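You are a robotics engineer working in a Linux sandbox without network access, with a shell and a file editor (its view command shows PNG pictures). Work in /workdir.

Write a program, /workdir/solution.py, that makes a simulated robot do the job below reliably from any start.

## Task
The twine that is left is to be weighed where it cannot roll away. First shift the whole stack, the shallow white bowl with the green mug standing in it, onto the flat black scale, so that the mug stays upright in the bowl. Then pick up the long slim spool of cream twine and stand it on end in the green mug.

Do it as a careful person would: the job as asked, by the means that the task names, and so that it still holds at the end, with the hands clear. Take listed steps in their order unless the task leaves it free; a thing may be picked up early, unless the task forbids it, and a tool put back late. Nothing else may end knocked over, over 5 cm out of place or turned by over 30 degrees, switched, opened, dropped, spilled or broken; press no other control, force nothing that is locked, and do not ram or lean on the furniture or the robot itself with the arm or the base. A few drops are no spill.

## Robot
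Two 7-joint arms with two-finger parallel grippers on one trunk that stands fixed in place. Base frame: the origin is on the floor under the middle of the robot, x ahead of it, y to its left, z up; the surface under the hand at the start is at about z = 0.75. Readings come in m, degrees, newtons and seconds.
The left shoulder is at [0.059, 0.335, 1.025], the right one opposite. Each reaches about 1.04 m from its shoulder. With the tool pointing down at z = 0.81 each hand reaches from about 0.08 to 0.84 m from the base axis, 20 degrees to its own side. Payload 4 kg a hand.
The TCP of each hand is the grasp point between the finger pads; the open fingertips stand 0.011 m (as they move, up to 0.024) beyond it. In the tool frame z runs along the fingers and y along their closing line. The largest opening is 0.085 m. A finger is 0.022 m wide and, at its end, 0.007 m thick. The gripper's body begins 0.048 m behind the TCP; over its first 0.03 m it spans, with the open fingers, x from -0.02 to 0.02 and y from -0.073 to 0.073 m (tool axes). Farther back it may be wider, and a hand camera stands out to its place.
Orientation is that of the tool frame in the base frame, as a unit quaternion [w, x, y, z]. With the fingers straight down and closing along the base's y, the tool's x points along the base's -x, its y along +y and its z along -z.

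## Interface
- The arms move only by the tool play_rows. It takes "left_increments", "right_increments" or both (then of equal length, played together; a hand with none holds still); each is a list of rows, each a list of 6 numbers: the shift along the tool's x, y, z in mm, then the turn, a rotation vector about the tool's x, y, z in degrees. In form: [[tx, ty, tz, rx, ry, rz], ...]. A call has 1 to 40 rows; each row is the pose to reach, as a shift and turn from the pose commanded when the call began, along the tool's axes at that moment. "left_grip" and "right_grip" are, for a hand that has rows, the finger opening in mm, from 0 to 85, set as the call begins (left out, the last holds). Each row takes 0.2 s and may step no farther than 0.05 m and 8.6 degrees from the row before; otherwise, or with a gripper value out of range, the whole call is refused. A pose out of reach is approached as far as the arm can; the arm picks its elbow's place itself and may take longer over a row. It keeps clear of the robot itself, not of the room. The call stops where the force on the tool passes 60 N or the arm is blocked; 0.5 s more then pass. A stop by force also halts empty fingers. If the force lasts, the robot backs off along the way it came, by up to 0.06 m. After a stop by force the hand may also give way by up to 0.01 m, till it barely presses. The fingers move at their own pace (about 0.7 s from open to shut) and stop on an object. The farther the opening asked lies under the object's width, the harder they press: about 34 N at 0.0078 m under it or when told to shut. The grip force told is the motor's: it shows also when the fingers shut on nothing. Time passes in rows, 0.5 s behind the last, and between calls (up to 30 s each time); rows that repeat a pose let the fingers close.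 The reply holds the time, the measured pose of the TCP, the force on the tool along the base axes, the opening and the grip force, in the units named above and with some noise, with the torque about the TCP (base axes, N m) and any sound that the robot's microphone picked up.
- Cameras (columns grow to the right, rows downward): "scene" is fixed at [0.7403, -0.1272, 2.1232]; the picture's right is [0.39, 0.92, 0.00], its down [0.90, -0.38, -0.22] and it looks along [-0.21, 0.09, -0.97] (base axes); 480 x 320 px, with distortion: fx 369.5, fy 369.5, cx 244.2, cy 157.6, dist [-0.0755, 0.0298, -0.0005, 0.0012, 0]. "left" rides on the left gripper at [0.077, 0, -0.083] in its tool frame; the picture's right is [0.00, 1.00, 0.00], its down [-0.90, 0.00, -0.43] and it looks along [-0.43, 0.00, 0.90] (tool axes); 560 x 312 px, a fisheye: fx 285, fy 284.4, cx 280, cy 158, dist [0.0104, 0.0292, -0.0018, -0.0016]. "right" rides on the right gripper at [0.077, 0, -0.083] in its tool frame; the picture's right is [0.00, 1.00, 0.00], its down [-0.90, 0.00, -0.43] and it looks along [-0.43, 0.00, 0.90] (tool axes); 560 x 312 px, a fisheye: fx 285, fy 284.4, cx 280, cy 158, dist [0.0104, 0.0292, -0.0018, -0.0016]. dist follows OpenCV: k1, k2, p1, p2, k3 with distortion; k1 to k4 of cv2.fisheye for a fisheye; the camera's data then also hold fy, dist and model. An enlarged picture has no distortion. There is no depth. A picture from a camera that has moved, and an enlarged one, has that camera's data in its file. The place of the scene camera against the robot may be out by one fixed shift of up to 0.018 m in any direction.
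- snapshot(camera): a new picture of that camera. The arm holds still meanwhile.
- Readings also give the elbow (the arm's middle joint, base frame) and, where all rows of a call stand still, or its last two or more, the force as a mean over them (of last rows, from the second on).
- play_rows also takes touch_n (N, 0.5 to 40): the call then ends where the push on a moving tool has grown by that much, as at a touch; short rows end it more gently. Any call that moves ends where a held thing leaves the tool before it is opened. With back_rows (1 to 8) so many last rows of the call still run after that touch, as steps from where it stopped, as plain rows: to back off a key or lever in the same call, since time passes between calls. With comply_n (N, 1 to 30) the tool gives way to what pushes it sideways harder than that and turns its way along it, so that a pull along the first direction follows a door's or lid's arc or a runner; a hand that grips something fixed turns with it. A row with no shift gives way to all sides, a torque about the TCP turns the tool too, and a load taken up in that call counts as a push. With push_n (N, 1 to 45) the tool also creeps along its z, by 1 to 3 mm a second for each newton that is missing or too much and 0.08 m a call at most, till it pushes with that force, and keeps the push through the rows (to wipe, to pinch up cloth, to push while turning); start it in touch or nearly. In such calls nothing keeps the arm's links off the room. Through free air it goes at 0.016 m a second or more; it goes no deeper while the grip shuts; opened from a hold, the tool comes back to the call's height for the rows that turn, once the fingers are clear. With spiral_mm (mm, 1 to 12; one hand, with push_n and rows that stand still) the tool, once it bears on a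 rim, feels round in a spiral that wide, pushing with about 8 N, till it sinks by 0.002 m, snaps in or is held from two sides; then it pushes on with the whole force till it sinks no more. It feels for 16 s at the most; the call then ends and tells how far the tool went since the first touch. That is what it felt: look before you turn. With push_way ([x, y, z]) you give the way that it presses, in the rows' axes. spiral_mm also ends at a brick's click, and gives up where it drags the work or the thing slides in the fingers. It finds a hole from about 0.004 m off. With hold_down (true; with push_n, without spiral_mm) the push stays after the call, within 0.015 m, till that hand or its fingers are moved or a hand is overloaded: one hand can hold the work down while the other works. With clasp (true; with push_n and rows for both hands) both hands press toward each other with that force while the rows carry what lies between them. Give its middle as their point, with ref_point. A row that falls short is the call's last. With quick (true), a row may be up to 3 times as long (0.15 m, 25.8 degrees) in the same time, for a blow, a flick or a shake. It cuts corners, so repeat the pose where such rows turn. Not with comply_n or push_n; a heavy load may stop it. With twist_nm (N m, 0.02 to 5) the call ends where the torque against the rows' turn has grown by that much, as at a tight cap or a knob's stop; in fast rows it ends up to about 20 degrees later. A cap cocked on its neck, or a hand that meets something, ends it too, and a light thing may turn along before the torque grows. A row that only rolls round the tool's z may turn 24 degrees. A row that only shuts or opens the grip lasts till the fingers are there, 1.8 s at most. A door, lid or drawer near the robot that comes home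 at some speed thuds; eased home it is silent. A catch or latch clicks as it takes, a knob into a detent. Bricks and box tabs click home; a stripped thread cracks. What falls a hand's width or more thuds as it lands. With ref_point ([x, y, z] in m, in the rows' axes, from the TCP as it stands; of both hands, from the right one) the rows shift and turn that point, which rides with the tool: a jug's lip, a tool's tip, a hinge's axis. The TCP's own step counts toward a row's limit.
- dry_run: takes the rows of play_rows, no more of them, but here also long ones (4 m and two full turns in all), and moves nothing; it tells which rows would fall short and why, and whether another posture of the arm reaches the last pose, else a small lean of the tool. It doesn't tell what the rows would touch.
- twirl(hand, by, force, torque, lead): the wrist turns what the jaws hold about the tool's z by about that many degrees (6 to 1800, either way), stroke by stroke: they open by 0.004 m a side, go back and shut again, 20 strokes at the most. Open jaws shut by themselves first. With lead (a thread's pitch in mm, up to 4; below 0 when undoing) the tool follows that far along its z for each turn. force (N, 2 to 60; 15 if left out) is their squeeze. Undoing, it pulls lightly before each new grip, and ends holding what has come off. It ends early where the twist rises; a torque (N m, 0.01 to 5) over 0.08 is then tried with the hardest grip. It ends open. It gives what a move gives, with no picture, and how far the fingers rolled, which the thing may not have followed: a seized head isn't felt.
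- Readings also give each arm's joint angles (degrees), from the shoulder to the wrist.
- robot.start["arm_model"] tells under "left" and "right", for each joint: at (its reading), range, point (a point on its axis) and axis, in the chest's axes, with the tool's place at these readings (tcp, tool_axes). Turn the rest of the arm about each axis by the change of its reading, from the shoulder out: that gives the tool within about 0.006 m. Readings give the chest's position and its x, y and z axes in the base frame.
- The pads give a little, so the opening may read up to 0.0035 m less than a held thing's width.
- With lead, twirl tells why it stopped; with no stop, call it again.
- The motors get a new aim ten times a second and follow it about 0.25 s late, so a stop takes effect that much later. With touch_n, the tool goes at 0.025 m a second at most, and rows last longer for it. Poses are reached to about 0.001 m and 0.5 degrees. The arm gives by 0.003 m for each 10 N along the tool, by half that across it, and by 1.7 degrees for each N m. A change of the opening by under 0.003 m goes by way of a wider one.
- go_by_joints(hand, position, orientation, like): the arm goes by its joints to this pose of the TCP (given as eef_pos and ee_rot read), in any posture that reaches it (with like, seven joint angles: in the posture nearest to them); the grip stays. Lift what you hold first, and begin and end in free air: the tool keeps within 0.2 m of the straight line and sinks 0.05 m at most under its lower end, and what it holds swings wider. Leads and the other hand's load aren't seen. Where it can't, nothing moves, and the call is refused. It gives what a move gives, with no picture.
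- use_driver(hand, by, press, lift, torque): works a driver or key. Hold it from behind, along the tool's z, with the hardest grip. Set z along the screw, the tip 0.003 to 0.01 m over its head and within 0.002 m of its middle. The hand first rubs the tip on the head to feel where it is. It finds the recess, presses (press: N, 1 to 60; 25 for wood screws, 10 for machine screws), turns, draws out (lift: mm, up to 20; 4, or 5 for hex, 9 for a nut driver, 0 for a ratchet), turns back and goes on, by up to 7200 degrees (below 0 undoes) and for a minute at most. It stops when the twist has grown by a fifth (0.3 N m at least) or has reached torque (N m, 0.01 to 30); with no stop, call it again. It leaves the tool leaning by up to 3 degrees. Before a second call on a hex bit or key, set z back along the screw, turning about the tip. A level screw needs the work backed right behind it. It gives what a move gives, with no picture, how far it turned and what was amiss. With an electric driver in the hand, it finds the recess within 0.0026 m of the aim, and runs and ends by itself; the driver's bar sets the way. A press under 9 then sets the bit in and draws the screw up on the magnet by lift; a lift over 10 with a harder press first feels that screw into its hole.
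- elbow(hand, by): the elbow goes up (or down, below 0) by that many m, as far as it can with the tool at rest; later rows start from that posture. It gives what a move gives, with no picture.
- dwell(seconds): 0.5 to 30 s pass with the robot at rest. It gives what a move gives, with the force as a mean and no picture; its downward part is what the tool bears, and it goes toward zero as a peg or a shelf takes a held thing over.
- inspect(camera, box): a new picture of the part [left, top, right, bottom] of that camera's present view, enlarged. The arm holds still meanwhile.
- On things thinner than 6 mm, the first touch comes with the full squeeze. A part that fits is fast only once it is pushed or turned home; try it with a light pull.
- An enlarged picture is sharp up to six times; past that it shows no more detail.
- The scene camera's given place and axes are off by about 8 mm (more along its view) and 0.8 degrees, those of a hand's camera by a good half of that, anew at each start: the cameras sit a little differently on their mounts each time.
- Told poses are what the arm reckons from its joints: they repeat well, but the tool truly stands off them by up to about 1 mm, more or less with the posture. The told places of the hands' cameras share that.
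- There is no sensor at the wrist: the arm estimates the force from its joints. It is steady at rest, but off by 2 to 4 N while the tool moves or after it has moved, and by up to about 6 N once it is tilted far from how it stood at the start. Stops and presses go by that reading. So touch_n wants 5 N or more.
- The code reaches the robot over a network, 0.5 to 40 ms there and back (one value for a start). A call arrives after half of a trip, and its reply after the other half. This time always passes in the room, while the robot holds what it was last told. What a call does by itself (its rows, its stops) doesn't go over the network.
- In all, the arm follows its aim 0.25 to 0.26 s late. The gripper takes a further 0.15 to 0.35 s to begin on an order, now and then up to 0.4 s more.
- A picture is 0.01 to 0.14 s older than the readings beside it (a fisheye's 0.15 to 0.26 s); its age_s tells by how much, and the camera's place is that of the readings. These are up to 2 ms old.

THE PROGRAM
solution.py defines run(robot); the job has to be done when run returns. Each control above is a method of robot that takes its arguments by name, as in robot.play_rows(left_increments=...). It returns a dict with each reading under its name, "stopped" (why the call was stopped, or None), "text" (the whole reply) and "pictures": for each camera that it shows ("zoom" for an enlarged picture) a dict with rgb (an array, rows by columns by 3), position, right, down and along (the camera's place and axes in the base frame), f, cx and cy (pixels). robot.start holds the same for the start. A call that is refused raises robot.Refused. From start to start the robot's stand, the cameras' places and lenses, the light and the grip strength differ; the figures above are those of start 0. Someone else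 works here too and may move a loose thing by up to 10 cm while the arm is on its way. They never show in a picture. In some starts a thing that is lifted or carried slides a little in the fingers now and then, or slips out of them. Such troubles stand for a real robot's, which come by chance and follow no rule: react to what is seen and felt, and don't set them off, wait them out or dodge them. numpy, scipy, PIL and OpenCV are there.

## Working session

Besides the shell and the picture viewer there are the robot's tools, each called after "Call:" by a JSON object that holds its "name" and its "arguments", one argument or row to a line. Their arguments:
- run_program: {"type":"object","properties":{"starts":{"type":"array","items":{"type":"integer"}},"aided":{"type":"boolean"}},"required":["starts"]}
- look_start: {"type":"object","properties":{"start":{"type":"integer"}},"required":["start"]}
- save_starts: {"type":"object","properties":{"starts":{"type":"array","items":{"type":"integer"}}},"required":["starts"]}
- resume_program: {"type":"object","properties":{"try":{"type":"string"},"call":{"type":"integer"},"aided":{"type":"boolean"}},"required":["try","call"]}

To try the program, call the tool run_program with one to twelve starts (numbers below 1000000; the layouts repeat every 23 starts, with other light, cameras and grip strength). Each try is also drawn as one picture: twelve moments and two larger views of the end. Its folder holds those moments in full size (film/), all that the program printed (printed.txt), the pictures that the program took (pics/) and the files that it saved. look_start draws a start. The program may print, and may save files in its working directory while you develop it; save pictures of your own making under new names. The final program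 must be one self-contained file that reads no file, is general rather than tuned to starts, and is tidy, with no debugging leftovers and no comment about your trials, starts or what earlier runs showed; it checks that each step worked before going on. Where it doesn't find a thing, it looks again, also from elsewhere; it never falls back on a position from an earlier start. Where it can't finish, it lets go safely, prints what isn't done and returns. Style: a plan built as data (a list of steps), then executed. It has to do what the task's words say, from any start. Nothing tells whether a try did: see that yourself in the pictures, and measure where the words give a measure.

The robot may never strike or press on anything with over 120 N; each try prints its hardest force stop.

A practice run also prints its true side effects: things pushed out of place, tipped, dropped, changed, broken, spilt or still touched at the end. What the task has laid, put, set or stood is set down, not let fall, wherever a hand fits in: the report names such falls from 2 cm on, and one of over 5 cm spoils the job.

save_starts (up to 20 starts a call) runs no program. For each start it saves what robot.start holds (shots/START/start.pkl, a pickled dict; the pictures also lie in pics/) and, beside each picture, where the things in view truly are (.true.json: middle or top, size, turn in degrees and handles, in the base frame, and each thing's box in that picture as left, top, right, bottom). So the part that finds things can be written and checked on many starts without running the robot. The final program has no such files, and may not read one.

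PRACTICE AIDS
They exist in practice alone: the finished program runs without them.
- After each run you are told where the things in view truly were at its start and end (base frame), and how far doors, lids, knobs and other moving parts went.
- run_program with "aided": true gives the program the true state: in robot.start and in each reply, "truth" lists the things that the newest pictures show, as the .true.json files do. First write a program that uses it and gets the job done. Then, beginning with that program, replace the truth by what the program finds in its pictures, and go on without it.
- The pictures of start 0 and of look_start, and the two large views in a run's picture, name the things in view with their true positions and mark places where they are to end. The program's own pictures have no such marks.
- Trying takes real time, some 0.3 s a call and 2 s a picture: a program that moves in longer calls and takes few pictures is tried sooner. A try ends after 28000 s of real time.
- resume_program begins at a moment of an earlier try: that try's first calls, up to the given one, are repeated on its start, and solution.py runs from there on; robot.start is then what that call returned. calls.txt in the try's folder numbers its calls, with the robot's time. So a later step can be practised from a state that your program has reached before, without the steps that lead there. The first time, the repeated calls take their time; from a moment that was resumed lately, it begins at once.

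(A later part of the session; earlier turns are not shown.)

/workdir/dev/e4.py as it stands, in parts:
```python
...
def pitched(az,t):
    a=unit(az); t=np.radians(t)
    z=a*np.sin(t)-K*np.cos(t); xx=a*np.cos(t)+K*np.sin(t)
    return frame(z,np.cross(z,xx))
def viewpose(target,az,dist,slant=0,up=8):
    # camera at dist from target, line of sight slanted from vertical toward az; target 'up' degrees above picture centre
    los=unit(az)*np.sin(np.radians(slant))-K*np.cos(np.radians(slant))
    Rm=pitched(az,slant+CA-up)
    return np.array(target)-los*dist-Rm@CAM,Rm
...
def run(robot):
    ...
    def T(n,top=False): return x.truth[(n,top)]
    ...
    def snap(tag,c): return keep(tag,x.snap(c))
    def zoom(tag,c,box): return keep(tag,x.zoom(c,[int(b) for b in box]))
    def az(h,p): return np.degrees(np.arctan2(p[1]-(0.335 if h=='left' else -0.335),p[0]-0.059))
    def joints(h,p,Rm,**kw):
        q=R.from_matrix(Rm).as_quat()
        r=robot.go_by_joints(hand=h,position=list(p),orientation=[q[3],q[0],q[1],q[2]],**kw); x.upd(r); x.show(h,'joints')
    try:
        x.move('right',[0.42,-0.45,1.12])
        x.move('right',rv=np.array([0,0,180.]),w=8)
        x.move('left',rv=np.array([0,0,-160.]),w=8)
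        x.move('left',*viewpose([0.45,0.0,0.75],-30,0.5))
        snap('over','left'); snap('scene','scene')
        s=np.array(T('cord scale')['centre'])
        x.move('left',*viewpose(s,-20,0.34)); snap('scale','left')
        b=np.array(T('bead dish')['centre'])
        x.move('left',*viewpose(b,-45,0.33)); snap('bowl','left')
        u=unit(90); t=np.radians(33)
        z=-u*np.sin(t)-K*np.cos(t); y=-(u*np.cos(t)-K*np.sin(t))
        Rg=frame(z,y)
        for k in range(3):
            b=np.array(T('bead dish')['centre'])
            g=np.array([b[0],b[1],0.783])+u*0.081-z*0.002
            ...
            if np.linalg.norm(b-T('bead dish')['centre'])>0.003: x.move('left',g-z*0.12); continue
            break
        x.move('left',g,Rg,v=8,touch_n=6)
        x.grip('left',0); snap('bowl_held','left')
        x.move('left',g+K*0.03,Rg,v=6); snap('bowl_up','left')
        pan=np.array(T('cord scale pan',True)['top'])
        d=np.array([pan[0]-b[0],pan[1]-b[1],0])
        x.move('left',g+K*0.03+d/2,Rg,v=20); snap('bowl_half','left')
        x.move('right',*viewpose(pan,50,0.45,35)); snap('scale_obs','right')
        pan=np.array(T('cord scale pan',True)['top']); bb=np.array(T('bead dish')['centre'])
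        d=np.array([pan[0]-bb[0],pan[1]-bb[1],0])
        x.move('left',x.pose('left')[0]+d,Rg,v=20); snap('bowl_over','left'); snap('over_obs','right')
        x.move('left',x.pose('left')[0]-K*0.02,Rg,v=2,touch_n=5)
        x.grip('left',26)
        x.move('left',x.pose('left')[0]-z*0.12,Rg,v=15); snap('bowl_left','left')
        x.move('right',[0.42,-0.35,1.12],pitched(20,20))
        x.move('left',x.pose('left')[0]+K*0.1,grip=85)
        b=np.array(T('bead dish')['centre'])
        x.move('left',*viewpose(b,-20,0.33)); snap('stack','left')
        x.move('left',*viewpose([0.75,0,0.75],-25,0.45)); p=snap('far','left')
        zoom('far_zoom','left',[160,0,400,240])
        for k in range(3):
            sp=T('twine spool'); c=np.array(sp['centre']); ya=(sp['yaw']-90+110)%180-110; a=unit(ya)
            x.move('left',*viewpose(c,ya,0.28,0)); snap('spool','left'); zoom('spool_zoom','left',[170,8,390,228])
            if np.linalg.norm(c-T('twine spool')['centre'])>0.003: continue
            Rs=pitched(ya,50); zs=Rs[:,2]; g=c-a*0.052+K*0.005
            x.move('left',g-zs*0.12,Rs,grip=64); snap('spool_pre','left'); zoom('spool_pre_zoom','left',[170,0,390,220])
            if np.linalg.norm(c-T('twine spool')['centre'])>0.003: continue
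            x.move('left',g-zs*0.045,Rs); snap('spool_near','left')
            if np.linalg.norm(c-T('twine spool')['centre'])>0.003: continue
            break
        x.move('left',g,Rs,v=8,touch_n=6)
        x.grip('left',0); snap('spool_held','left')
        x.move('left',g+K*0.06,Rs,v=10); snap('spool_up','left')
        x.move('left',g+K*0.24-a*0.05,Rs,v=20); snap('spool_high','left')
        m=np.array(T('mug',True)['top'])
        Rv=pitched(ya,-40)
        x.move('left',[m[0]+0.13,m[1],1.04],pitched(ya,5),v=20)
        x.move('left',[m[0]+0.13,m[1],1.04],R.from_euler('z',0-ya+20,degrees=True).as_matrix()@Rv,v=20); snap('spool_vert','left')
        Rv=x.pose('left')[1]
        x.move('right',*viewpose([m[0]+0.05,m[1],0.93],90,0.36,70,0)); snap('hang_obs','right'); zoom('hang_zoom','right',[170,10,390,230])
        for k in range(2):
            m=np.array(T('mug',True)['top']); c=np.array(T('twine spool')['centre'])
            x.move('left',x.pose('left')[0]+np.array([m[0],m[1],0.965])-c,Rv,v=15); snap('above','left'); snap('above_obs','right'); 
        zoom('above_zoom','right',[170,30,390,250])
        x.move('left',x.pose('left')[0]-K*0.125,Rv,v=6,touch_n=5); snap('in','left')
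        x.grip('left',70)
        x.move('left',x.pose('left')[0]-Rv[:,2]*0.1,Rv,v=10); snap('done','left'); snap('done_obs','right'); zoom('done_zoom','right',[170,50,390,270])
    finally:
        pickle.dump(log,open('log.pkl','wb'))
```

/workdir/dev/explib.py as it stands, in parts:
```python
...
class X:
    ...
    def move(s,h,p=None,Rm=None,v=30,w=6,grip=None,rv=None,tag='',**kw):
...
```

View /workdir/dev/g.png

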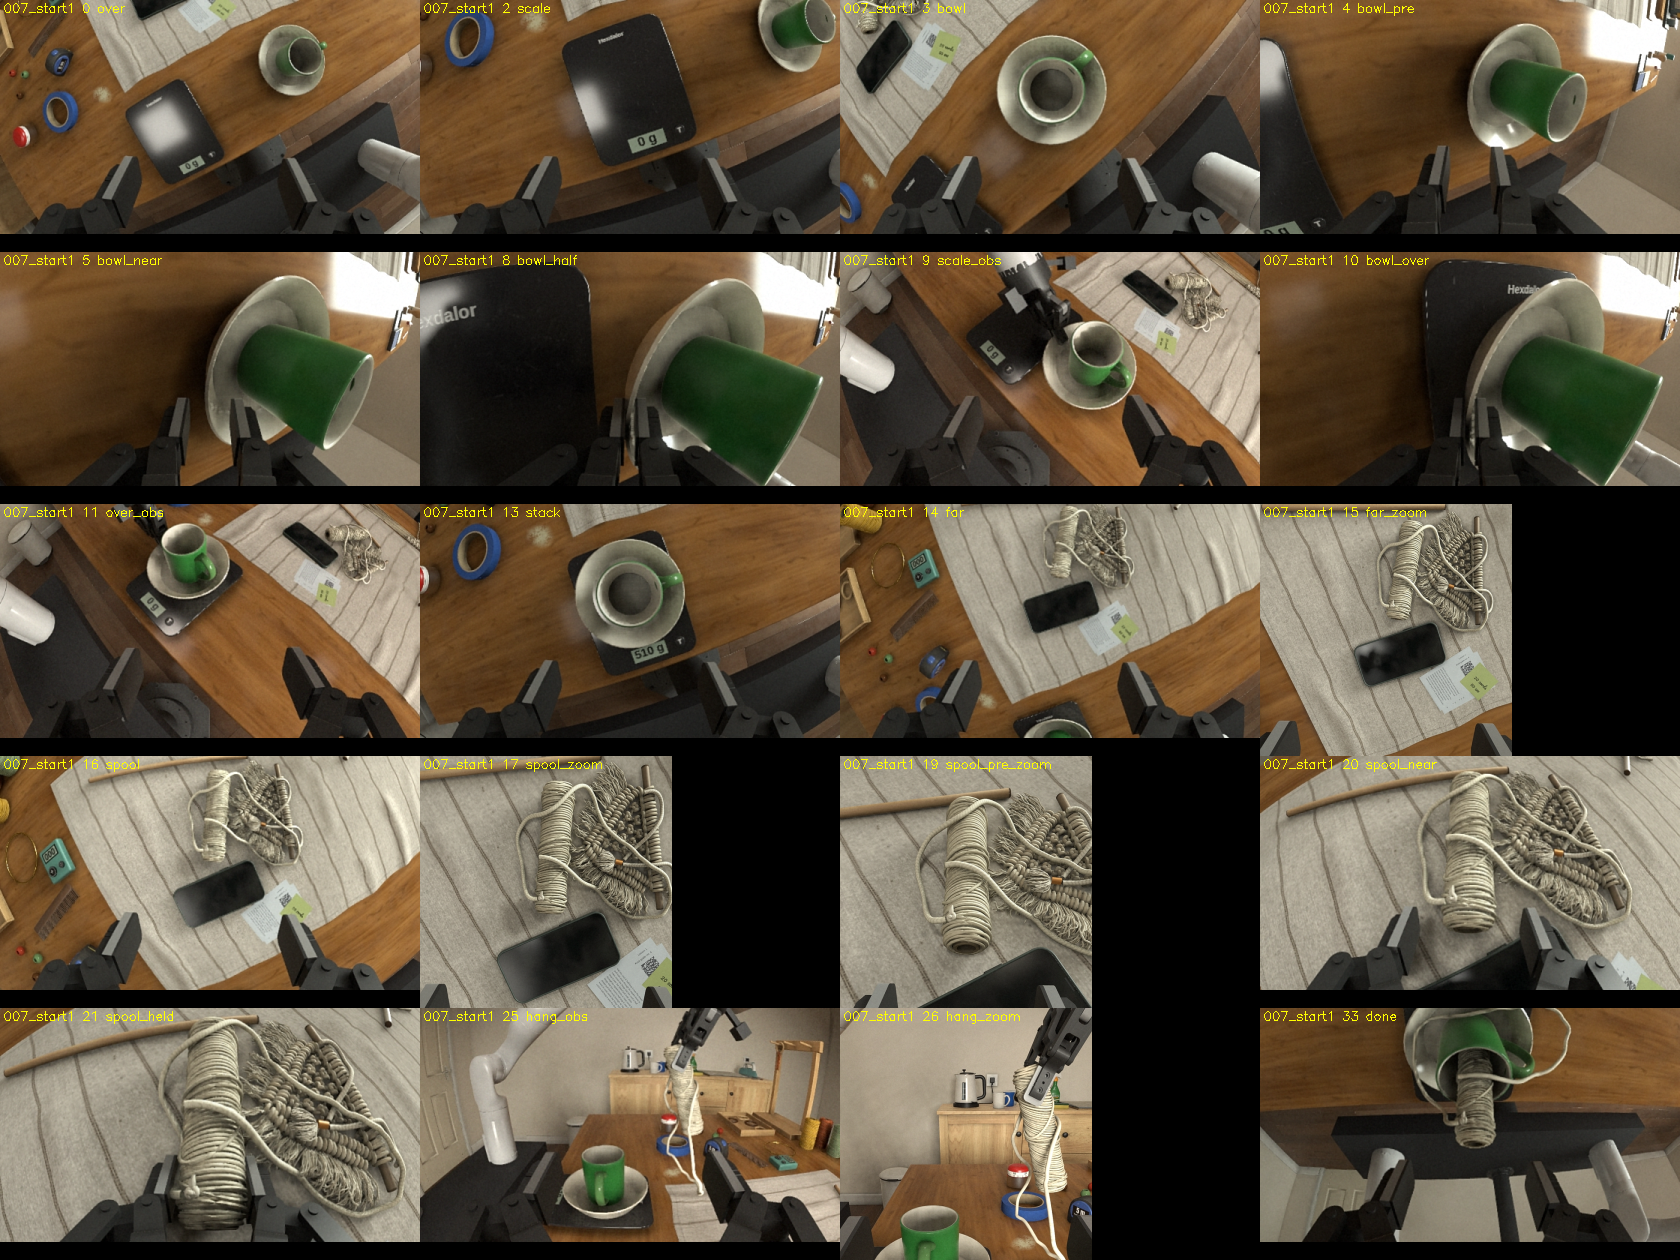

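```bash
cd /workdir; python3 - <<'E'
s=open('dev/e4.py').read()
s=s.replace("""        x.move('left',*viewpose([0.45,0.0,0.75],-30,0.5))
""","""        x.move('left',*viewpose([0.45,0.0,0.75],-30,0.5))
        for rows in ([[0,0,50,0,0,0]],[[0,0,50,0,0,0],[600,0,50,0,0,0]],[[0,0,0,0,0,170],[0,0,0,0,0,260]]):
            r=robot.dry_run(left_increments=rows); print('DRY',{k:v for k,v in r.items() if k!='truth'})
""")
s=s.replace("x.move('left',*viewpose(c,ya,0.28,0))","x.move('left',*viewpose(c,ya,0.27,20))")
s=s.replace("x.move('left',*viewpose([0.75,0,0.75],-25,0.45))","x.move('left',*viewpose([0.78,0,0.75],-25,0.45,15))")
s=s.replace("""        x.move('left',g+K*0.06,Rs,v=10); snap('spool_up','left')
""","""        for k in range(4):
            if not x.move('left',g+K*0.06,Rs,v=10)['stopped']: break
        snap('spool_up','left')
""")
a=s.index("        Rv=pitched(ya,-40)"); b=s.index("        for k in range(2):\n            m=np.array(T('mug',True)")
s=s[:a]+"""        Rv=pitched(100,-40)
        x.move('left',[m[0]+0.16,m[1]-0.02,1.04],pitched(30,-5),v=20)
        x.move('left',[m[0]+0.13,m[1],1.04],Rv,v=20); snap('spool_vert','left')
        x.move('right',*viewpose([m[0]+0.07,m[1],0.93],48,0.36,65,0)); snap('hang_obs','right'); zoom('hang_zoom','right',[170,10,390,230])
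"""+s[b:]
s=s.replace("x.move('right',*viewpose(pan,50,0.45,35)); snap('scale_obs','right')","x.move('right',*viewpose(pan,60,0.45,30)); snap('scale_obs','right')")
s=s.replace("        pickle.dump(log,open('log.pkl','wb'))","        pickle.dump(log,open('log.pkl','wb')); print('\\n'*3000)")
open('dev/e4.py','w').write(s)
E
cat dev/explib.py dev/e4.py > solution.py
```

```text
(no output)
```

Call:
{"name": "run_program", "arguments": {
  "starts": [2,3,4,5,6,7,8,9,10,11,12,13],
  "aided": true
}}

```text
start 2: the program ran to its end; ended at 117 s after 75 calls; force stops 0; side effects: none; picture: runs/008_start2/film.png
truly, at the start (base frame, m): bead dish middle [0.42, -0.15, 0.767], turned -90.0 degrees; cord scale pan top [0.418, 0.18, 0.768], turned -90.0 degrees; twine spool middle [0.836, -0.02, 0.77], turned 56.0 degrees; mug top [0.42, -0.15, 0.762], turned -90.0 degrees; cord scale middle [0.4, 0.18, 0.759], turned -90.0 degrees; cord scale tare button middle [0.314, 0.125, 0.769], slid to -0.0 (shut 0.0, open 0.002); mug middle [0.42, -0.168, 0.802], turned -90.0 degrees; knot guide leaflet middle [0.622, -0.04, 0.751], its own corners [[0.654, 0.016, 0.751], [0.58, 0.009, 0.752], [0.591, -0.095, 0.751], [0.664, -0.088, 0.751]], 100% lying open; lesson leaflet middle [0.634, -0.032, 0.752], its own corners [[0.662, 0.025, 0.752], [0.589, 0.014, 0.752], [0.606, -0.09, 0.752], [0.679, -0.078, 0.752]], 100% lying open; green note middle [0.611, -0.071, 0.752], its own corners [[0.626, -0.039, 0.752], [0.579, -0.057, 0.752], [0.597, -0.104, 0.752], [0.644, -0.086, 0.752]], 100% lying open; mobile phone middle [0.715, 0.041, 0.756], turned -96.0 degrees; masking tape middle [0.61, 0.44, 0.762], turned -90.0 degrees; tape measure middle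 [0.72, 0.36, 0.783], turned -60.0 degrees
truly, at the end (base frame, m): bead dish middle [0.418, 0.179, 0.785], turned -90.0 degrees; twine spool middle [0.42, 0.182, 0.856], turned 94.0 degrees; plaited cord middle [0.448, 0.172, 0.833]; mug middle [0.418, 0.161, 0.82], turned -90.0 degrees; cord scale middle [0.4, 0.18, 0.759], turned -90.0 degrees; cord scale tare button middle [0.314, 0.125, 0.769], slid to -0.0 (shut 0.0, open 0.002); masking tape middle [0.61, 0.44, 0.762], turned -90.0 degrees; tape measure middle [0.72, 0.36, 0.783], turned -60.0 degrees; green note middle [0.611, -0.071, 0.752], its own corners [[0.626, -0.039, 0.752], [0.579, -0.057, 0.752], [0.597, -0.104, 0.752], [0.644, -0.086, 0.752]], 100% lying open; knot guide leaflet middle [0.622, -0.04, 0.751], its own corners [[0.654, 0.016, 0.751], [0.58, 0.009, 0.752], [0.591, -0.095, 0.751], [0.664, -0.088, 0.751]], 100% lying open; lesson leaflet middle [0.634, -0.032, 0.752], its own corners [[0.662, 0.025, 0.752], [0.589, 0.014, 0.752], [0.606, -0.09, 0.752], [0.679, -0.078, 0.752]], 100% lying open; mobile phone middle [0.715, 0.041, 0.756], turned -96.0 degrees
truly, parts that move: cord scale tare button slides from 0 (shut) to 2 (open) mm: -0 at the start, -0 to -0 on the way, -0 at the end; dial turns from 0 (shut) to 355 (open) degrees: 0 at the start, 0 to 0 on the way, 0 at the end; phone side button slides from 0 (shut) to 1 (open) mm: -0 at the start, -0 to -0 on the way, -0 at the end; row counter reset key slides from 0 (shut) to 2 (open) mm: -0 at the start, -0 to -0 on the way, -0 at the end

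start 3: the program ran to its end; ended at 121 s after 75 calls; force stops 0; side effects: mug was pushed out of place; picture: runs/008_start3/film.png
truly, at the start (base frame, m): bead dish middle [0.42, -0.1, 0.767], turned -90.0 degrees; cord scale pan top [0.418, 0.23, 0.768], turned -90.0 degrees; twine spool middle [0.836, 0.03, 0.77], turned 56.0 degrees; mug top [0.42, -0.1, 0.762], turned -90.0 degrees; mug middle [0.42, -0.118, 0.802], turned -90.0 degrees; cord scale middle [0.4, 0.23, 0.759], turned -90.0 degrees; cord scale tare button middle [0.314, 0.175, 0.769], slid to -0.0 (shut 0.0, open 0.002); green note middle [0.611, -0.021, 0.752], its own corners [[0.626, 0.011, 0.752], [0.579, -0.007, 0.752], [0.597, -0.054, 0.752], [0.644, -0.035, 0.752]], 100% lying open
truly, at the end (base frame, m): bead dish middle [0.418, 0.227, 0.785], turned -90.0 degrees; cord scale pan top [0.418, 0.23, 0.768], turned -90.0 degrees; twine spool middle [0.423, 0.21, 0.856], turned 100.0 degrees; mug top [0.419, 0.211, 0.78], turned -91.0 degrees; plaited cord middle [0.436, 0.192, 0.833]; mug middle [0.418, 0.193, 0.82], turned -91.0 degrees; cord scale middle [0.4, 0.23, 0.759], turned -90.0 degrees; cord scale tare button middle [0.314, 0.175, 0.769], slid to -0.0 (shut 0.0, open 0.002); masking tape middle [0.61, 0.49, 0.762], turned -90.0 degrees; tape measure middle [0.72, 0.41, 0.783], turned -60.0 degrees; green note middle [0.611, -0.021, 0.752], its own corners [[0.626, 0.011, 0.752], [0.579, -0.007, 0.752], [0.597, -0.054, 0.752], [0.644, -0.035, 0.752]], 100% lying open; knot guide leaflet middle [0.622, 0.011, 0.751], its own corners [[0.654, 0.066, 0.751], [0.58, 0.059, 0.752], [0.591, -0.045, 0.751], [0.664, -0.038, 0.751]], 100% lying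 open; lesson leaflet middle [0.634, 0.018, 0.752], its own corners [[0.662, 0.075, 0.752], [0.589, 0.064, 0.752], [0.606, -0.04, 0.752], [0.679, -0.028, 0.752]], 100% lying open; mobile phone middle [0.715, 0.091, 0.756], turned -96.0 degrees
truly, parts that move: cord scale tare button slides from 0 (shut) to 2 (open) mm: -0 at the start, -0 to -0 on the way, -0 at the end; dial turns from 0 (shut) to 355 (open) degrees: 0 at the start, 0 to 0 on the way, 0 at the end; phone side button slides from 0 (shut) to 1 (open) mm: -0 at the start, -0 to -0 on the way, -0 at the end; row counter reset key slides from 0 (shut) to 2 (open) mm: -0 at the start, -0 to -0 on the way, -0 at the end

start 4: the program ran to its end; ended at 113 s after 75 calls; force stops 0; side effects: none; picture: runs/008_start4/film.png
truly, at the start (base frame, m): bead dish middle [0.42, -0.2, 0.767], turned -90.0 degrees; cord scale pan top [0.418, 0.13, 0.768], turned -90.0 degrees; twine spool middle [0.836, -0.07, 0.77], turned 56.0 degrees; mug top [0.42, -0.2, 0.762], turned -90.0 degrees; mug middle [0.42, -0.218, 0.802], turned -90.0 degrees; cord scale middle [0.4, 0.13, 0.759], turned -90.0 degrees; cord scale tare button middle [0.314, 0.075, 0.769], slid to -0.0 (shut 0.0, open 0.002); green note middle [0.611, -0.121, 0.752], its own corners [[0.626, -0.089, 0.752], [0.579, -0.107, 0.752], [0.597, -0.154, 0.752], [0.644, -0.136, 0.752]], 100% lying open; knot guide leaflet middle [0.622, -0.09, 0.751], its own corners [[0.654, -0.034, 0.751], [0.58, -0.041, 0.752], [0.591, -0.145, 0.751], [0.664, -0.138, 0.751]], 100% lying open; lesson leaflet middle [0.634, -0.082, 0.752], its own corners [[0.662, -0.025, 0.752], [0.589, -0.036, 0.752], [0.606, -0.14, 0.752], [0.679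, -0.128, 0.752]], 100% lying open; hanger cord middle [0.75, -0.171, 0.764]; mobile phone middle [0.715, -0.009, 0.756], turned -96.0 degrees
truly, at the end (base frame, m): bead dish middle [0.418, 0.13, 0.785], turned -91.0 degrees; twine spool middle [0.422, 0.131, 0.856], turned 94.0 degrees; plaited cord middle [0.437, 0.109, 0.838]; mug middle [0.418, 0.112, 0.82], turned -91.0 degrees; cord scale middle [0.4, 0.13, 0.759], turned -90.0 degrees; cord scale tare button middle [0.314, 0.075, 0.769], slid to -0.0 (shut 0.0, open 0.002); masking tape middle [0.61, 0.39, 0.762], turned -90.0 degrees; tape measure middle [0.72, 0.31, 0.783], turned -60.0 degrees; green note middle [0.611, -0.121, 0.752], its own corners [[0.626, -0.089, 0.752], [0.579, -0.107, 0.752], [0.597, -0.154, 0.752], [0.644, -0.136, 0.752]], 100% lying open; knot guide leaflet middle [0.622, -0.09, 0.751], its own corners [[0.654, -0.034, 0.751], [0.58, -0.041, 0.752], [0.591, -0.145, 0.751], [0.664, -0.138, 0.751]], 100% lying open; lesson leaflet middle [0.634, -0.082, 0.752], its own corners [[0.662, -0.025, 0.752], [0.589, -0.036, 0.752], [0.606, -0.14, 0.752], [0.679, -0.128, 0.752]], 100% lying open; mobile phone middle [0.715, -0.009, 0.756], turned -96.0 degrees
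truly, parts that move: cord scale tare button slides from 0 (shut) to 2 (open) mm: -0 at the start, -0 to -0 on the way, -0 at the end; dial turns from 0 (shut) to 355 (open) degrees: 0 at the start, 0 to 0 on the way, 0 at the end; row counter reset key slides from 0 (shut) to 2 (open) mm: -0 at the start, -0 to -0 on the way, -0 at the end; row counter plus key slides from 0 (shut) to 2 (open) mm: -0 at the start, -0 to -0 on the way, -0 at the end; phone side button slides from 0 (shut) to 1 (open) mm: -0 at the start, -0 to -0 on the way, -0 at the end

start 5: the program ran to its end; ended at 120 s after 75 calls; force stops 0; side effects: none; picture: runs/008_start5/film.png
truly, at the start (base frame, m): bead dish middle [0.42, -0.15, 0.767], turned -90.0 degrees; cord scale pan top [0.418, 0.18, 0.768], turned -90.0 degrees; twine spool middle [0.836, -0.02, 0.77], turned 56.0 degrees; mug top [0.42, -0.15, 0.762], turned -90.0 degrees; mug middle [0.42, -0.168, 0.802], turned -90.0 degrees; green note middle [0.611, -0.071, 0.752], its own corners [[0.626, -0.039, 0.752], [0.579, -0.057, 0.752], [0.597, -0.104, 0.752], [0.644, -0.086, 0.752]], 100% lying open; cord scale middle [0.4, 0.18, 0.759], turned -90.0 degrees; knot guide leaflet middle [0.622, -0.04, 0.751], its own corners [[0.654, 0.016, 0.751], [0.58, 0.009, 0.752], [0.591, -0.095, 0.751], [0.664, -0.088, 0.751]], 100% lying open; cord scale tare button middle [0.314, 0.125, 0.769], slid to -0.0 (shut 0.0, open 0.002); lesson leaflet middle [0.634, -0.032, 0.752], its own corners [[0.662, 0.025, 0.752], [0.589, 0.014, 0.752], [0.606, -0.09, 0.752], [0.679, -0.078, 0.752]], 100% lying open; hanger cord middle [0.75, -0.121, 0.764]; striped table runner middle [0.845, -0.26, 0.751], its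 own corners [[0.549, 0.24, 0.752], [0.549, -0.761, 0.751], [1.068, -0.759, 0.751], [1.088, 0.238, 0.751]], 100% lying open; hanger cord middle [0.809, -0.136, 0.766]; fringed wall hanging middle [0.8, -0.098, 0.76], turned -90.0 degrees; tassel middle [0.793, -0.073, 0.764], turned -90.0 degrees
truly, at the end (base frame, m): bead dish middle [0.418, 0.18, 0.785], turned -90.0 degrees; twine spool middle [0.415, 0.168, 0.855], turned 95.0 degrees; plaited cord middle [0.433, 0.152, 0.835]; mug middle [0.418, 0.162, 0.82], turned -90.0 degrees; cord scale middle [0.4, 0.18, 0.759], turned -90.0 degrees; cord scale tare button middle [0.314, 0.125, 0.769], slid to -0.0 (shut 0.0, open 0.002); masking tape middle [0.61, 0.44, 0.762], turned -90.0 degrees; tape measure middle [0.72, 0.36, 0.783], turned -60.0 degrees; green note middle [0.611, -0.071, 0.752], its own corners [[0.626, -0.039, 0.752], [0.579, -0.057, 0.752], [0.597, -0.104, 0.752], [0.644, -0.086, 0.752]], 100% lying open; knot guide leaflet middle [0.622, -0.04, 0.751], its own corners [[0.654, 0.016, 0.751], [0.58, 0.009, 0.752], [0.591, -0.095, 0.751], [0.664, -0.088, 0.751]], 100% lying open; lesson leaflet middle [0.634, -0.032, 0.752], its own corners [[0.662, 0.025, 0.752], [0.589, 0.014, 0.752], [0.606, -0.09, 0.752], [0.679, -0.078, 0.752]], 100% lying open; mobile phone middle [0.715, 0.041, 0.756], turned -96.0 degrees
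truly, parts that move: cord scale tare button slides from 0 (shut) to 2 (open) mm: -0 at the start, -0 to -0 on the way, -0 at the end; dial turns from 0 (shut) to 355 (open) degrees: 0 at the start, 0 to 0 on the way, 0 at the end; phone side button slides from 0 (shut) to 1 (open) mm: -0 at the start, -0 to -0 on the way, -0 at the end; row counter reset key slides from 0 (shut) to 2 (open) mm: -0 at the start, -0 to -0 on the way, -0 at the end

start 6: the program ran to its end; ended at 123 s after 75 calls; force stops 0; side effects: none; picture: runs/008_start6/film.png
truly, at the start (base frame, m): bead dish middle [0.42, -0.1, 0.767], turned -90.0 degrees; cord scale pan top [0.418, 0.23, 0.768], turned -90.0 degrees; twine spool middle [0.836, 0.03, 0.77], turned 56.0 degrees; mug top [0.42, -0.1, 0.762], turned -90.0 degrees; mug middle [0.42, -0.118, 0.802], turned -90.0 degrees; cord scale middle [0.4, 0.23, 0.759], turned -90.0 degrees; cord scale tare button middle [0.314, 0.175, 0.769], slid to -0.0 (shut 0.0, open 0.002); green note middle [0.611, -0.021, 0.752], its own corners [[0.626, 0.011, 0.752], [0.579, -0.007, 0.752], [0.597, -0.054, 0.752], [0.644, -0.036, 0.752]], 100% lying open; knot guide leaflet middle [0.622, 0.01, 0.751], its own corners [[0.654, 0.066, 0.751], [0.58, 0.059, 0.752], [0.591, -0.045, 0.751], [0.664, -0.038, 0.751]], 100% lying open; lesson leaflet middle [0.634, 0.018, 0.752], its own corners [[0.662, 0.075, 0.752], [0.589, 0.064, 0.752], [0.606, -0.04, 0.752], [0.679, -0.028, 0.752]], 100% lying open
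truly, at the end (base frame, m): bead dish middle [0.417, 0.23, 0.785], turned -91.0 degrees; cord scale pan top [0.418, 0.23, 0.768], turned -90.0 degrees; twine spool middle [0.419, 0.231, 0.856], turned 98.0 degrees; mug top [0.417, 0.23, 0.78], turned -91.0 degrees; plaited cord middle [0.435, 0.209, 0.837]; mug middle [0.417, 0.212, 0.82], turned -91.0 degrees; cord scale middle [0.4, 0.23, 0.759], turned -90.0 degrees; cord scale tare button middle [0.314, 0.175, 0.769], slid to -0.0 (shut 0.0, open 0.002); masking tape middle [0.61, 0.49, 0.762], turned -90.0 degrees; tape measure middle [0.72, 0.41, 0.783], turned -60.0 degrees; green note middle [0.611, -0.021, 0.752], its own corners [[0.626, 0.011, 0.752], [0.579, -0.007, 0.752], [0.597, -0.054, 0.752], [0.644, -0.036, 0.752]], 100% lying open; knot guide leaflet middle [0.622, 0.01, 0.751], its own corners [[0.654, 0.066, 0.751], [0.58, 0.059, 0.752], [0.591, -0.045, 0.751], [0.664, -0.038, 0.751]], 100% lying open; lesson leaflet middle [0.634, 0.018, 0.752], its own corners [[0.662, 0.075, 0.752], [0.589, 0.064, 0.752], [0.606, -0.04, 0.752], [0.679, -0.028, 0.752]], 100% lying open; mobile phone middle [0.715, 0.091, 0.756], turned -96.0 degrees
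truly, parts that move: cord scale tare button slides from 0 (shut) to 2 (open) mm: -0 at the start, -0 to -0 on the way, -0 at the end; dial turns from 0 (shut) to 355 (open) degrees: 0 at the start, 0 to 0 on the way, 0 at the end; phone side button slides from 0 (shut) to 1 (open) mm: -0 at the start, -0 to -0 on the way, -0 at the end; row counter reset key slides from 0 (shut) to 2 (open) mm: -0 at the start, -0 to -0 on the way, -0 at the end

start 7: the program ran to its end; ended at 121 s after 75 calls; force stops 0; side effects: mug was pushed out of place; picture: runs/008_start7/film.png
truly, at the start (base frame, m): bead dish middle [0.42, -0.2, 0.767], turned -90.0 degrees; cord scale pan top [0.418, 0.13, 0.768], turned -90.0 degrees; twine spool middle [0.836, -0.07, 0.77], turned 56.0 degrees; mug top [0.42, -0.2, 0.762], turned -90.0 degrees; mug middle [0.42, -0.218, 0.802], turned -90.0 degrees; cord scale middle [0.4, 0.13, 0.759], turned -90.0 degrees; cord scale tare button middle [0.314, 0.075, 0.769], slid to -0.0 (shut 0.0, open 0.002); green note middle [0.611, -0.121, 0.752], its own corners [[0.626, -0.089, 0.752], [0.579, -0.107, 0.752], [0.597, -0.154, 0.752], [0.644, -0.136, 0.752]], 100% lying open; knot guide leaflet middle [0.622, -0.09, 0.751], its own corners [[0.654, -0.034, 0.751], [0.58, -0.041, 0.752], [0.591, -0.145, 0.751], [0.664, -0.138, 0.751]], 100% lying open; lesson leaflet middle [0.634, -0.082, 0.752], its own corners [[0.662, -0.025, 0.752], [0.589, -0.036, 0.752], [0.606, -0.14, 0.752], [0.679, -0.128, 0.752]], 100% lying open; mobile phone middle [0.715, -0.009, 0.756], turned -96.0 degrees; hanger cord middle [0.75, -0.171, 0.764]
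truly, at the end (base frame, m): bead dish middle [0.418, 0.128, 0.785], turned -90.0 degrees; cord scale pan top [0.418, 0.13, 0.768], turned -90.0 degrees; twine spool middle [0.419, 0.113, 0.856], turned 98.0 degrees; plaited cord middle [0.435, 0.093, 0.833]; mug middle [0.415, 0.094, 0.82], turned -91.0 degrees; cord scale middle [0.4, 0.13, 0.759], turned -90.0 degrees; cord scale tare button middle [0.314, 0.075, 0.769], slid to -0.0 (shut 0.0, open 0.002); masking tape middle [0.61, 0.39, 0.762], turned -90.0 degrees; tape measure middle [0.72, 0.31, 0.783], turned -60.0 degrees; green note middle [0.611, -0.121, 0.752], its own corners [[0.626, -0.089, 0.752], [0.579, -0.107, 0.752], [0.597, -0.154, 0.752], [0.644, -0.136, 0.752]], 100% lying open; knot guide leaflet middle [0.622, -0.09, 0.751], its own corners [[0.654, -0.034, 0.751], [0.58, -0.041, 0.752], [0.591, -0.145, 0.751], [0.664, -0.138, 0.751]], 100% lying open; lesson leaflet middle [0.634, -0.082, 0.752], its own corners [[0.662, -0.025, 0.752], [0.589, -0.036, 0.752], [0.606, -0.14, 0.752], [0.679, -0.128, 0.752]], 100% lying open; mobile phone middle [0.715, -0.009, 0.756], turned -96.0 degrees
truly, parts that move: cord scale tare button slides from 0 (shut) to 2 (open) mm: -0 at the start, -0 to -0 on the way, -0 at the end; dial turns from 0 (shut) to 355 (open) degrees: 0 at the start, 0 to 0 on the way, 0 at the end; phone side button slides from 0 (shut) to 1 (open) mm: -0 at the start, -0 to -0 on the way, -0 at the end; row counter reset key slides from 0 (shut) to 2 (open) mm: -0 at the start, -0 to -0 on the way, -0 at the end

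start 8: the program ran to its end; ended at 118 s after 75 calls; force stops 0; side effects: none; picture: runs/008_start8/film.png
truly, at the start (base frame, m): bead dish middle [0.42, -0.15, 0.767], turned -90.0 degrees; cord scale pan top [0.418, 0.18, 0.768], turned -90.0 degrees; twine spool middle [0.836, -0.02, 0.77], turned 56.0 degrees; mug top [0.42, -0.15, 0.762], turned -90.0 degrees; mug middle [0.42, -0.168, 0.802], turned -90.0 degrees; cord scale middle [0.4, 0.18, 0.759], turned -90.0 degrees; cord scale tare button middle [0.314, 0.125, 0.769], slid to -0.0 (shut 0.0, open 0.002); green note middle [0.611, -0.071, 0.752], its own corners [[0.626, -0.039, 0.752], [0.579, -0.057, 0.752], [0.597, -0.104, 0.752], [0.644, -0.086, 0.752]], 100% lying open; knot guide leaflet middle [0.622, -0.04, 0.751], its own corners [[0.654, 0.016, 0.751], [0.58, 0.009, 0.752], [0.591, -0.095, 0.751], [0.664, -0.088, 0.751]], 100% lying open; lesson leaflet middle [0.634, -0.032, 0.752], its own corners [[0.662, 0.025, 0.752], [0.589, 0.014, 0.752], [0.606, -0.09, 0.752], [0.679, -0.078, 0.752]], 100% lying open; hanger cord middle [0.75, -0.121, 0.764]
truly, at the end (base frame, m): bead dish middle [0.419, 0.177, 0.785], turned -89.0 degrees; twine spool middle [0.423, 0.177, 0.856], turned 89.0 degrees; plaited cord middle [0.438, 0.172, 0.832]; mug middle [0.419, 0.159, 0.82], turned -89.0 degrees; cord scale middle [0.4, 0.18, 0.759], turned -90.0 degrees; cord scale tare button middle [0.314, 0.125, 0.769], slid to -0.0 (shut 0.0, open 0.002); masking tape middle [0.61, 0.44, 0.762], turned -90.0 degrees; tape measure middle [0.72, 0.36, 0.783], turned -60.0 degrees; green note middle [0.611, -0.071, 0.752], its own corners [[0.626, -0.039, 0.752], [0.579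, -0.057, 0.752], [0.597, -0.104, 0.752], [0.644, -0.086, 0.752]], 100% lying open; knot guide leaflet middle [0.622, -0.04, 0.751], its own corners [[0.654, 0.016, 0.751], [0.58, 0.009, 0.752], [0.591, -0.095, 0.751], [0.664, -0.088, 0.751]], 100% lying open; lesson leaflet middle [0.634, -0.032, 0.752], its own corners [[0.662, 0.025, 0.752], [0.589, 0.014, 0.752], [0.606, -0.09, 0.752], [0.679, -0.078, 0.752]], 100% lying open; mobile phone middle [0.715, 0.041, 0.756], turned -96.0 degrees
truly, parts that move: cord scale tare button slides from 0 (shut) to 2 (open) mm: -0 at the start, -0 to -0 on the way, -0 at the end; dial turns from 0 (shut) to 355 (open) degrees: 0 at the start, 0 to 0 on the way, 0 at the end; phone side button slides from 0 (shut) to 1 (open) mm: -0 at the start, -0 to -0 on the way, -0 at the end; row counter reset key slides from 0 (shut) to 2 (open) mm: -0 at the start, -0 to -0 on the way, -0 at the end

start 9: the program ran to its end; ended at 118 s after 76 calls; force stops 0; side effects: none; picture: runs/008_start9/film.png
truly, at the start (base frame, m): bead dish middle [0.42, -0.1, 0.767], turned -90.0 degrees; cord scale pan top [0.418, 0.23, 0.768], turned -90.0 degrees; twine spool middle [0.836, 0.03, 0.77], turned 56.0 degrees; mug top [0.42, -0.1, 0.762], turned -90.0 degrees; mug middle [0.42, -0.118, 0.802], turned -90.0 degrees; cord scale middle [0.4, 0.23, 0.759], turned -90.0 degrees; cord scale tare button middle [0.314, 0.175, 0.769], slid to -0.0 (shut 0.0, open 0.002); knot guide leaflet middle [0.622, 0.01, 0.751], its own corners [[0.654, 0.066, 0.751], [0.58, 0.059, 0.752], [0.591, -0.045, 0.751], [0.664, -0.038, 0.751]], 100% lying open; lesson leaflet middle [0.634, 0.018, 0.752], its own corners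 [[0.662, 0.075, 0.752], [0.589, 0.064, 0.752], [0.606, -0.04, 0.752], [0.679, -0.028, 0.752]], 100% lying open; mobile phone middle [0.715, 0.091, 0.756], turned -96.0 degrees; green note middle [0.611, -0.021, 0.752], its own corners [[0.626, 0.011, 0.752], [0.579, -0.007, 0.752], [0.597, -0.054, 0.752], [0.644, -0.036, 0.752]], 100% lying open; tape measure middle [0.72, 0.41, 0.783], turned -60.0 degrees; masking tape middle [0.61, 0.49, 0.762], turned -90.0 degrees; hanger cord middle [0.75, -0.071, 0.764]; plaited cord middle [0.805, -0.002, 0.769]; tassel middle [0.793, -0.023, 0.764], turned -90.0 degrees
truly, at the end (base frame, m): bead dish middle [0.419, 0.23, 0.785], turned -92.0 degrees; cord scale pan top [0.418, 0.23, 0.768], turned -90.0 degrees; twine spool middle [0.418, 0.233, 0.856], turned 96.0 degrees; mug top [0.419, 0.23, 0.78], turned -91.0 degrees; plaited cord middle [0.433, 0.211, 0.838]; mug middle [0.419, 0.212, 0.82], turned -91.0 degrees; cord scale middle [0.4, 0.23, 0.759], turned -90.0 degrees; cord scale tare button middle [0.314, 0.175, 0.769], slid to -0.0 (shut 0.0, open 0.002); masking tape middle [0.61, 0.49, 0.762], turned -90.0 degrees; tape measure middle [0.72, 0.41, 0.783], turned -60.0 degrees; green note middle [0.611, -0.021, 0.752], its own corners [[0.626, 0.011, 0.752], [0.579, -0.007, 0.752], [0.597, -0.054, 0.752], [0.644, -0.036, 0.752]], 100% lying open; knot guide leaflet middle [0.622, 0.01, 0.751], its own corners [[0.654, 0.066, 0.751], [0.58, 0.059, 0.752], [0.591, -0.045, 0.751], [0.664, -0.038, 0.751]], 100% lying open; lesson leaflet middle [0.634, 0.018, 0.752], its own corners [[0.662, 0.075, 0.752], [0.589, 0.064, 0.752], [0.606, -0.04, 0.752], [0.679, -0.028, 0.752]], 100% lying open; mobile phone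 middle [0.715, 0.091, 0.756], turned -96.0 degrees
truly, parts that move: cord scale tare button slides from 0 (shut) to 2 (open) mm: -0 at the start, -0 to -0 on the way, -0 at the end; dial turns from 0 (shut) to 355 (open) degrees: 0 at the start, 0 to 0 on the way, 0 at the end; phone side button slides from 0 (shut) to 1 (open) mm: -0 at the start, -0 to -0 on the way, -0 at the end; row counter reset key slides from 0 (shut) to 2 (open) mm: -0 at the start, -0 to -0 on the way, -0 at the end

start 10: the program ran to its end; ended at 114 s after 75 calls; force stops 0; side effects: none; picture: runs/008_start10/film.png
truly, at the start (base frame, m): bead dish middle [0.42, -0.2, 0.767], turned -90.0 degrees; cord scale pan top [0.418, 0.13, 0.768], turned -90.0 degrees; twine spool middle [0.836, -0.07, 0.77], turned 56.0 degrees; mug top [0.42, -0.2, 0.762], turned -90.0 degrees; mug middle [0.42, -0.218, 0.802], turned -90.0 degrees; cord scale middle [0.4, 0.13, 0.759], turned -90.0 degrees; cord scale tare button middle [0.314, 0.075, 0.769], slid to -0.0 (shut 0.0, open 0.002); green note middle [0.611, -0.121, 0.752], its own corners [[0.626, -0.089, 0.752], [0.579, -0.107, 0.752], [0.597, -0.154, 0.752], [0.644, -0.136, 0.752]], 100% lying open; knot guide leaflet middle [0.622, -0.09, 0.751], its own corners [[0.654, -0.034, 0.751], [0.58, -0.041, 0.752], [0.591, -0.145, 0.751], [0.664, -0.138, 0.751]], 100% lying open; lesson leaflet middle [0.634, -0.082, 0.752], its own corners [[0.662, -0.025, 0.752], [0.589, -0.036, 0.752], [0.606, -0.14, 0.752], [0.679, -0.128, 0.752]], 100% lying open; mobile phone middle [0.715, -0.009, 0.756], turned -96.0 degrees; tape measure middle [0.72, 0.31, 0.783], turned -60.0 degrees; masking tape middle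 [0.61, 0.39, 0.762], turned -90.0 degrees
truly, at the end (base frame, m): bead dish middle [0.418, 0.13, 0.785], turned -89.0 degrees; twine spool middle [0.42, 0.13, 0.856], turned 99.0 degrees; plaited cord middle [0.436, 0.123, 0.833]; mug middle [0.418, 0.112, 0.82], turned -89.0 degrees; cord scale middle [0.4, 0.13, 0.759], turned -90.0 degrees; cord scale tare button middle [0.314, 0.075, 0.769], slid to -0.0 (shut 0.0, open 0.002); masking tape middle [0.61, 0.39, 0.762], turned -90.0 degrees; tape measure middle [0.72, 0.31, 0.783], turned -60.0 degrees; green note middle [0.611, -0.121, 0.752], its own corners [[0.626, -0.089, 0.752], [0.579, -0.107, 0.752], [0.597, -0.154, 0.752], [0.644, -0.136, 0.752]], 100% lying open; knot guide leaflet middle [0.622, -0.09, 0.751], its own corners [[0.654, -0.034, 0.751], [0.58, -0.041, 0.752], [0.591, -0.145, 0.751], [0.664, -0.138, 0.751]], 100% lying open; lesson leaflet middle [0.634, -0.082, 0.752], its own corners [[0.662, -0.025, 0.752], [0.589, -0.036, 0.752], [0.606, -0.14, 0.752], [0.679, -0.128, 0.752]], 100% lying open; mobile phone middle [0.715, -0.009, 0.756], turned -96.0 degrees
truly, parts that move: cord scale tare button slides from 0 (shut) to 2 (open) mm: -0 at the start, -0 to -0 on the way, -0 at the end; dial turns from 0 (shut) to 355 (open) degrees: 0 at the start, 0 to 0 on the way, 0 at the end; phone side button slides from 0 (shut) to 1 (open) mm: -0 at the start, -0 to -0 on the way, -0 at the end; row counter reset key slides from 0 (shut) to 2 (open) mm: -0 at the start, -0 to -0 on the way, -0 at the end

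start 11: the program ran to its end; ended at 118 s after 75 calls; force stops 0; side effects: none; picture: runs/008_start11/film.png
truly, at the start (base frame, m): bead dish middle [0.42, -0.15, 0.767], turned -90.0 degrees; cord scale pan top [0.418, 0.18, 0.768], turned -90.0 degrees; twine spool middle [0.836, -0.02, 0.77], turned 56.0 degrees; mug top [0.42, -0.15, 0.762], turned -90.0 degrees; cord scale middle [0.4, 0.18, 0.759], turned -90.0 degrees; cord scale tare button middle [0.314, 0.125, 0.769], slid to -0.0 (shut 0.0, open 0.002); mug middle [0.42, -0.168, 0.802], turned -90.0 degrees; knot guide leaflet middle [0.622, -0.039, 0.751], its own corners [[0.654, 0.016, 0.751], [0.58, 0.009, 0.752], [0.591, -0.095, 0.751], [0.664, -0.088, 0.751]], 100% lying open; lesson leaflet middle [0.634, -0.032, 0.752], its own corners [[0.662, 0.025, 0.752], [0.589, 0.014, 0.752], [0.606, -0.09, 0.752], [0.679, -0.078, 0.752]], 100% lying open; green note middle [0.611, -0.071, 0.752], its own corners [[0.626, -0.039, 0.752], [0.579, -0.057, 0.752], [0.597, -0.104, 0.752], [0.644, -0.085, 0.752]], 100% lying open; mobile phone middle [0.715, 0.041, 0.756], turned -96.0 degrees
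truly, at the end (base frame, m): bead dish middle [0.419, 0.18, 0.785], turned -88.0 degrees; twine spool middle [0.422, 0.181, 0.856], turned 93.0 degrees; mug top [0.419, 0.18, 0.78], turned -88.0 degrees; plaited cord middle [0.44, 0.174, 0.833]; mug middle [0.419, 0.162, 0.82], turned -88.0 degrees; cord scale middle [0.4, 0.18, 0.759], turned -90.0 degrees; cord scale tare button middle [0.314, 0.125, 0.769], slid to -0.0 (shut 0.0, open 0.002); masking tape middle [0.61, 0.44, 0.762], turned -90.0 degrees; tape measure middle [0.72, 0.36, 0.783], turned -60.0 degrees; green note middle [0.611, -0.071, 0.752], its own corners [[0.626, -0.039, 0.752], [0.579, -0.057, 0.752], [0.597, -0.104, 0.752], [0.644, -0.085, 0.752]], 100% lying open; knot guide leaflet middle [0.622, -0.039, 0.751], its own corners [[0.654, 0.016, 0.751], [0.58, 0.009, 0.752], [0.591, -0.095, 0.751], [0.664, -0.088, 0.751]], 100% lying open; lesson leaflet middle [0.634, -0.032, 0.752], its own corners [[0.662, 0.025, 0.752], [0.589, 0.014, 0.752], [0.606, -0.09, 0.752], [0.679, -0.078, 0.752]], 100% lying open; mobile phone middle [0.715, 0.041, 0.756], turned -96.0 degrees
truly, parts that move: cord scale tare button slides from 0 (shut) to 2 (open) mm: -0 at the start, -0 to -0 on the way, -0 at the end; dial turns from 0 (shut) to 355 (open) degrees: 0 at the start, 0 to 0 on the way, 0 at the end; phone side button slides from 0 (shut) to 1 (open) mm: -0 at the start, -0 to -0 on the way, -0 at the end; row counter reset key slides from 0 (shut) to 2 (open) mm: -0 at the start, -0 to -0 on the way, -0 at the end

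start 12: the program ran to its end; ended at 117 s after 75 calls; force stops 0; side effects: none; picture: runs/008_start12/film.png
truly, at the start (base frame, m): bead dish middle [0.42, -0.1, 0.767], turned -90.0 degrees; cord scale pan top [0.418, 0.23, 0.768], turned -90.0 degrees; twine spool middle [0.836, 0.03, 0.77], turned 56.0 degrees; mug top [0.42, -0.1, 0.762], turned -90.0 degrees; mug middle [0.42, -0.118, 0.802], turned -90.0 degrees; cord scale middle [0.4, 0.23, 0.759], turned -90.0 degrees; cord scale tare button middle [0.314, 0.175, 0.769], slid to -0.0 (shut 0.0, open 0.002); green note middle [0.611, -0.021, 0.752], its own corners [[0.626, 0.011, 0.752], [0.579, -0.007, 0.752], [0.597, -0.054, 0.752], [0.644, -0.036, 0.752]], 100% lying open; knot guide leaflet middle [0.622, 0.01, 0.751], its own corners [[0.654, 0.066, 0.751], [0.58, 0.059, 0.752], [0.591, -0.045, 0.751], [0.664, -0.038, 0.751]], 100% lying open; tape measure middle [0.72, 0.41, 0.783], turned -60.0 degrees; lesson leaflet middle [0.634, 0.018, 0.752], its own corners [[0.662, 0.075, 0.752], [0.589, 0.064, 0.752], [0.606, -0.04, 0.752], [0.679, -0.028, 0.752]], 100% lying open; masking tape middle [0.61, 0.49, 0.762], turned -90.0 degrees; hanger cord middle [0.75, -0.071, 0.764]; mobile phone middle [0.715, 0.091, 0.756], turned -96.0 degrees; striped table runner middle [0.845, -0.21, 0.751], its own corners [[0.549, 0.29, 0.752], [0.549, -0.711, 0.751], [1.068, -0.709, 0.751], [1.088, 0.288, 0.751]], 100% lying open; hanger cord middle [0.809, -0.086, 0.766]
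truly, at the end (base frame, m): bead dish middle [0.418, 0.229, 0.785], turned -89.0 degrees; cord scale pan top [0.418, 0.23, 0.768], turned -90.0 degrees; twine spool middle [0.422, 0.229, 0.856], turned 100.0 degrees; mug top [0.418, 0.229, 0.78], turned -89.0 degrees; plaited cord middle [0.435, 0.208, 0.837]; mug middle [0.418, 0.211, 0.82], turned -89.0 degrees; cord scale middle [0.4, 0.23, 0.759], turned -90.0 degrees; cord scale tare button middle [0.314, 0.175, 0.769], slid to -0.0 (shut 0.0, open 0.002); masking tape middle [0.61, 0.49, 0.762], turned -90.0 degrees; tape measure middle [0.72, 0.41, 0.783], turned -60.0 degrees; green note middle [0.611, -0.021, 0.752], its own corners [[0.626, 0.011, 0.752], [0.579, -0.007, 0.752], [0.597, -0.054, 0.752], [0.644, -0.036, 0.752]], 100% lying open; knot guide leaflet middle [0.622, 0.01, 0.751], its own corners [[0.654, 0.066, 0.751], [0.58, 0.059, 0.752], [0.591, -0.045, 0.751], [0.664, -0.038, 0.751]], 100% lying open; lesson leaflet middle [0.634, 0.018, 0.752], its own corners [[0.662, 0.075, 0.752], [0.589, 0.064, 0.752], [0.606, -0.04, 0.752], [0.679, -0.028, 0.752]], 100% lying open; mobile phone middle [0.715, 0.091, 0.756], turned -96.0 degrees
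truly, parts that move: cord scale tare button slides from 0 (shut) to 2 (open) mm: -0 at the start, -0 to -0 on the way, -0 at the end; dial turns from 0 (shut) to 355 (open) degrees: 0 at the start, 0 to 0 on the way, 0 at the end; phone side button slides from 0 (shut) to 1 (open) mm: -0 at the start, -0 to -0 on the way, -0 at the end; row counter reset key slides from 0 (shut) to 2 (open) mm: -0 at the start, -0 to -0 on the way, -0 at the end

start 13: the program ran to its end; ended at 116 s after 75 calls; force stops 0; side effects: none; picture: runs/008_start13/film.png
truly, at the start (base frame, m): bead dish middle [0.42, -0.2, 0.767], turned -90.0 degrees; cord scale pan top [0.418, 0.13, 0.768], turned -90.0 degrees; twine spool middle [0.836, -0.07, 0.77], turned 56.0 degrees; mug top [0.42, -0.2, 0.762], turned -90.0 degrees; mug middle [0.42, -0.218, 0.802], turned -90.0 degrees; cord scale middle [0.4, 0.13, 0.759], turned -90.0 degrees; cord scale tare button middle [0.314, 0.075, 0.769], slid to -0.0 (shut 0.0, open 0.002); green note middle [0.611, -0.121, 0.752], its own corners [[0.626, -0.089, 0.752], [0.579, -0.107, 0.752], [0.597, -0.154, 0.752], [0.644, -0.136, 0.752]], 100% lying open; knot guide leaflet middle [0.622, -0.09, 0.751], its own corners [[0.654, -0.034, 0.751], [0.58, -0.041, 0.752], [0.591, -0.145, 0.751], [0.664, -0.138, 0.751]], 100% lying open; lesson leaflet middle [0.634, -0.082, 0.752], its own corners [[0.662, -0.025, 0.752], [0.589, -0.036, 0.752], [0.606, -0.14, 0.752], [0.679, -0.128, 0.752]], 100% lying open; hanger cord middle [0.75, -0.171, 0.764]; mobile phone middle [0.715, -0.009, 0.756], turned -96.0 degrees
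truly, at the end (base frame, m): bead dish middle [0.419, 0.13, 0.785], turned -90.0 degrees; twine spool middle [0.42, 0.129, 0.856], turned 91.0 degrees; plaited cord middle [0.436, 0.109, 0.838]; mug middle [0.418, 0.111, 0.82], turned -90.0 degrees; cord scale middle [0.4, 0.13, 0.759], turned -90.0 degrees; cord scale tare button middle [0.314, 0.075, 0.769], slid to -0.0 (shut 0.0, open 0.002); masking tape middle [0.61, 0.39, 0.762], turned -90.0 degrees; tape measure middle [0.72, 0.31, 0.783], turned -60.0 degrees; green note middle [0.611, -0.121, 0.752], its own corners [[0.626, -0.089, 0.752], [0.579, -0.107, 0.752], [0.597, -0.154, 0.752], [0.644, -0.136, 0.752]], 100% lying open; knot guide leaflet middle [0.622, -0.09, 0.751], its own corners [[0.654, -0.034, 0.751], [0.58, -0.041, 0.752], [0.591, -0.145, 0.751], [0.664, -0.138, 0.751]], 100% lying open; lesson leaflet middle [0.634, -0.082, 0.752], its own corners [[0.662, -0.025, 0.752], [0.589, -0.036, 0.752], [0.606, -0.14, 0.752], [0.679, -0.128, 0.752]], 100% lying open; mobile phone middle [0.715, -0.009, 0.756], turned -96.0 degrees
truly, parts that move: cord scale tare button slides from 0 (shut) to 2 (open) mm: -0 at the start, -0 to -0 on the way, -0 at the end; dial turns from 0 (shut) to 355 (open) degrees: 0 at the start, 0 to 0 on the way, 0 at the end; phone side button slides from 0 (shut) to 1 (open) mm: -0 at the start, -0 to -0 on the way, -0 at the end; row counter reset key slides from 0 (shut) to 2 (open) mm: -0 at the start, -0 to -0 on the way, -0 at the end
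```

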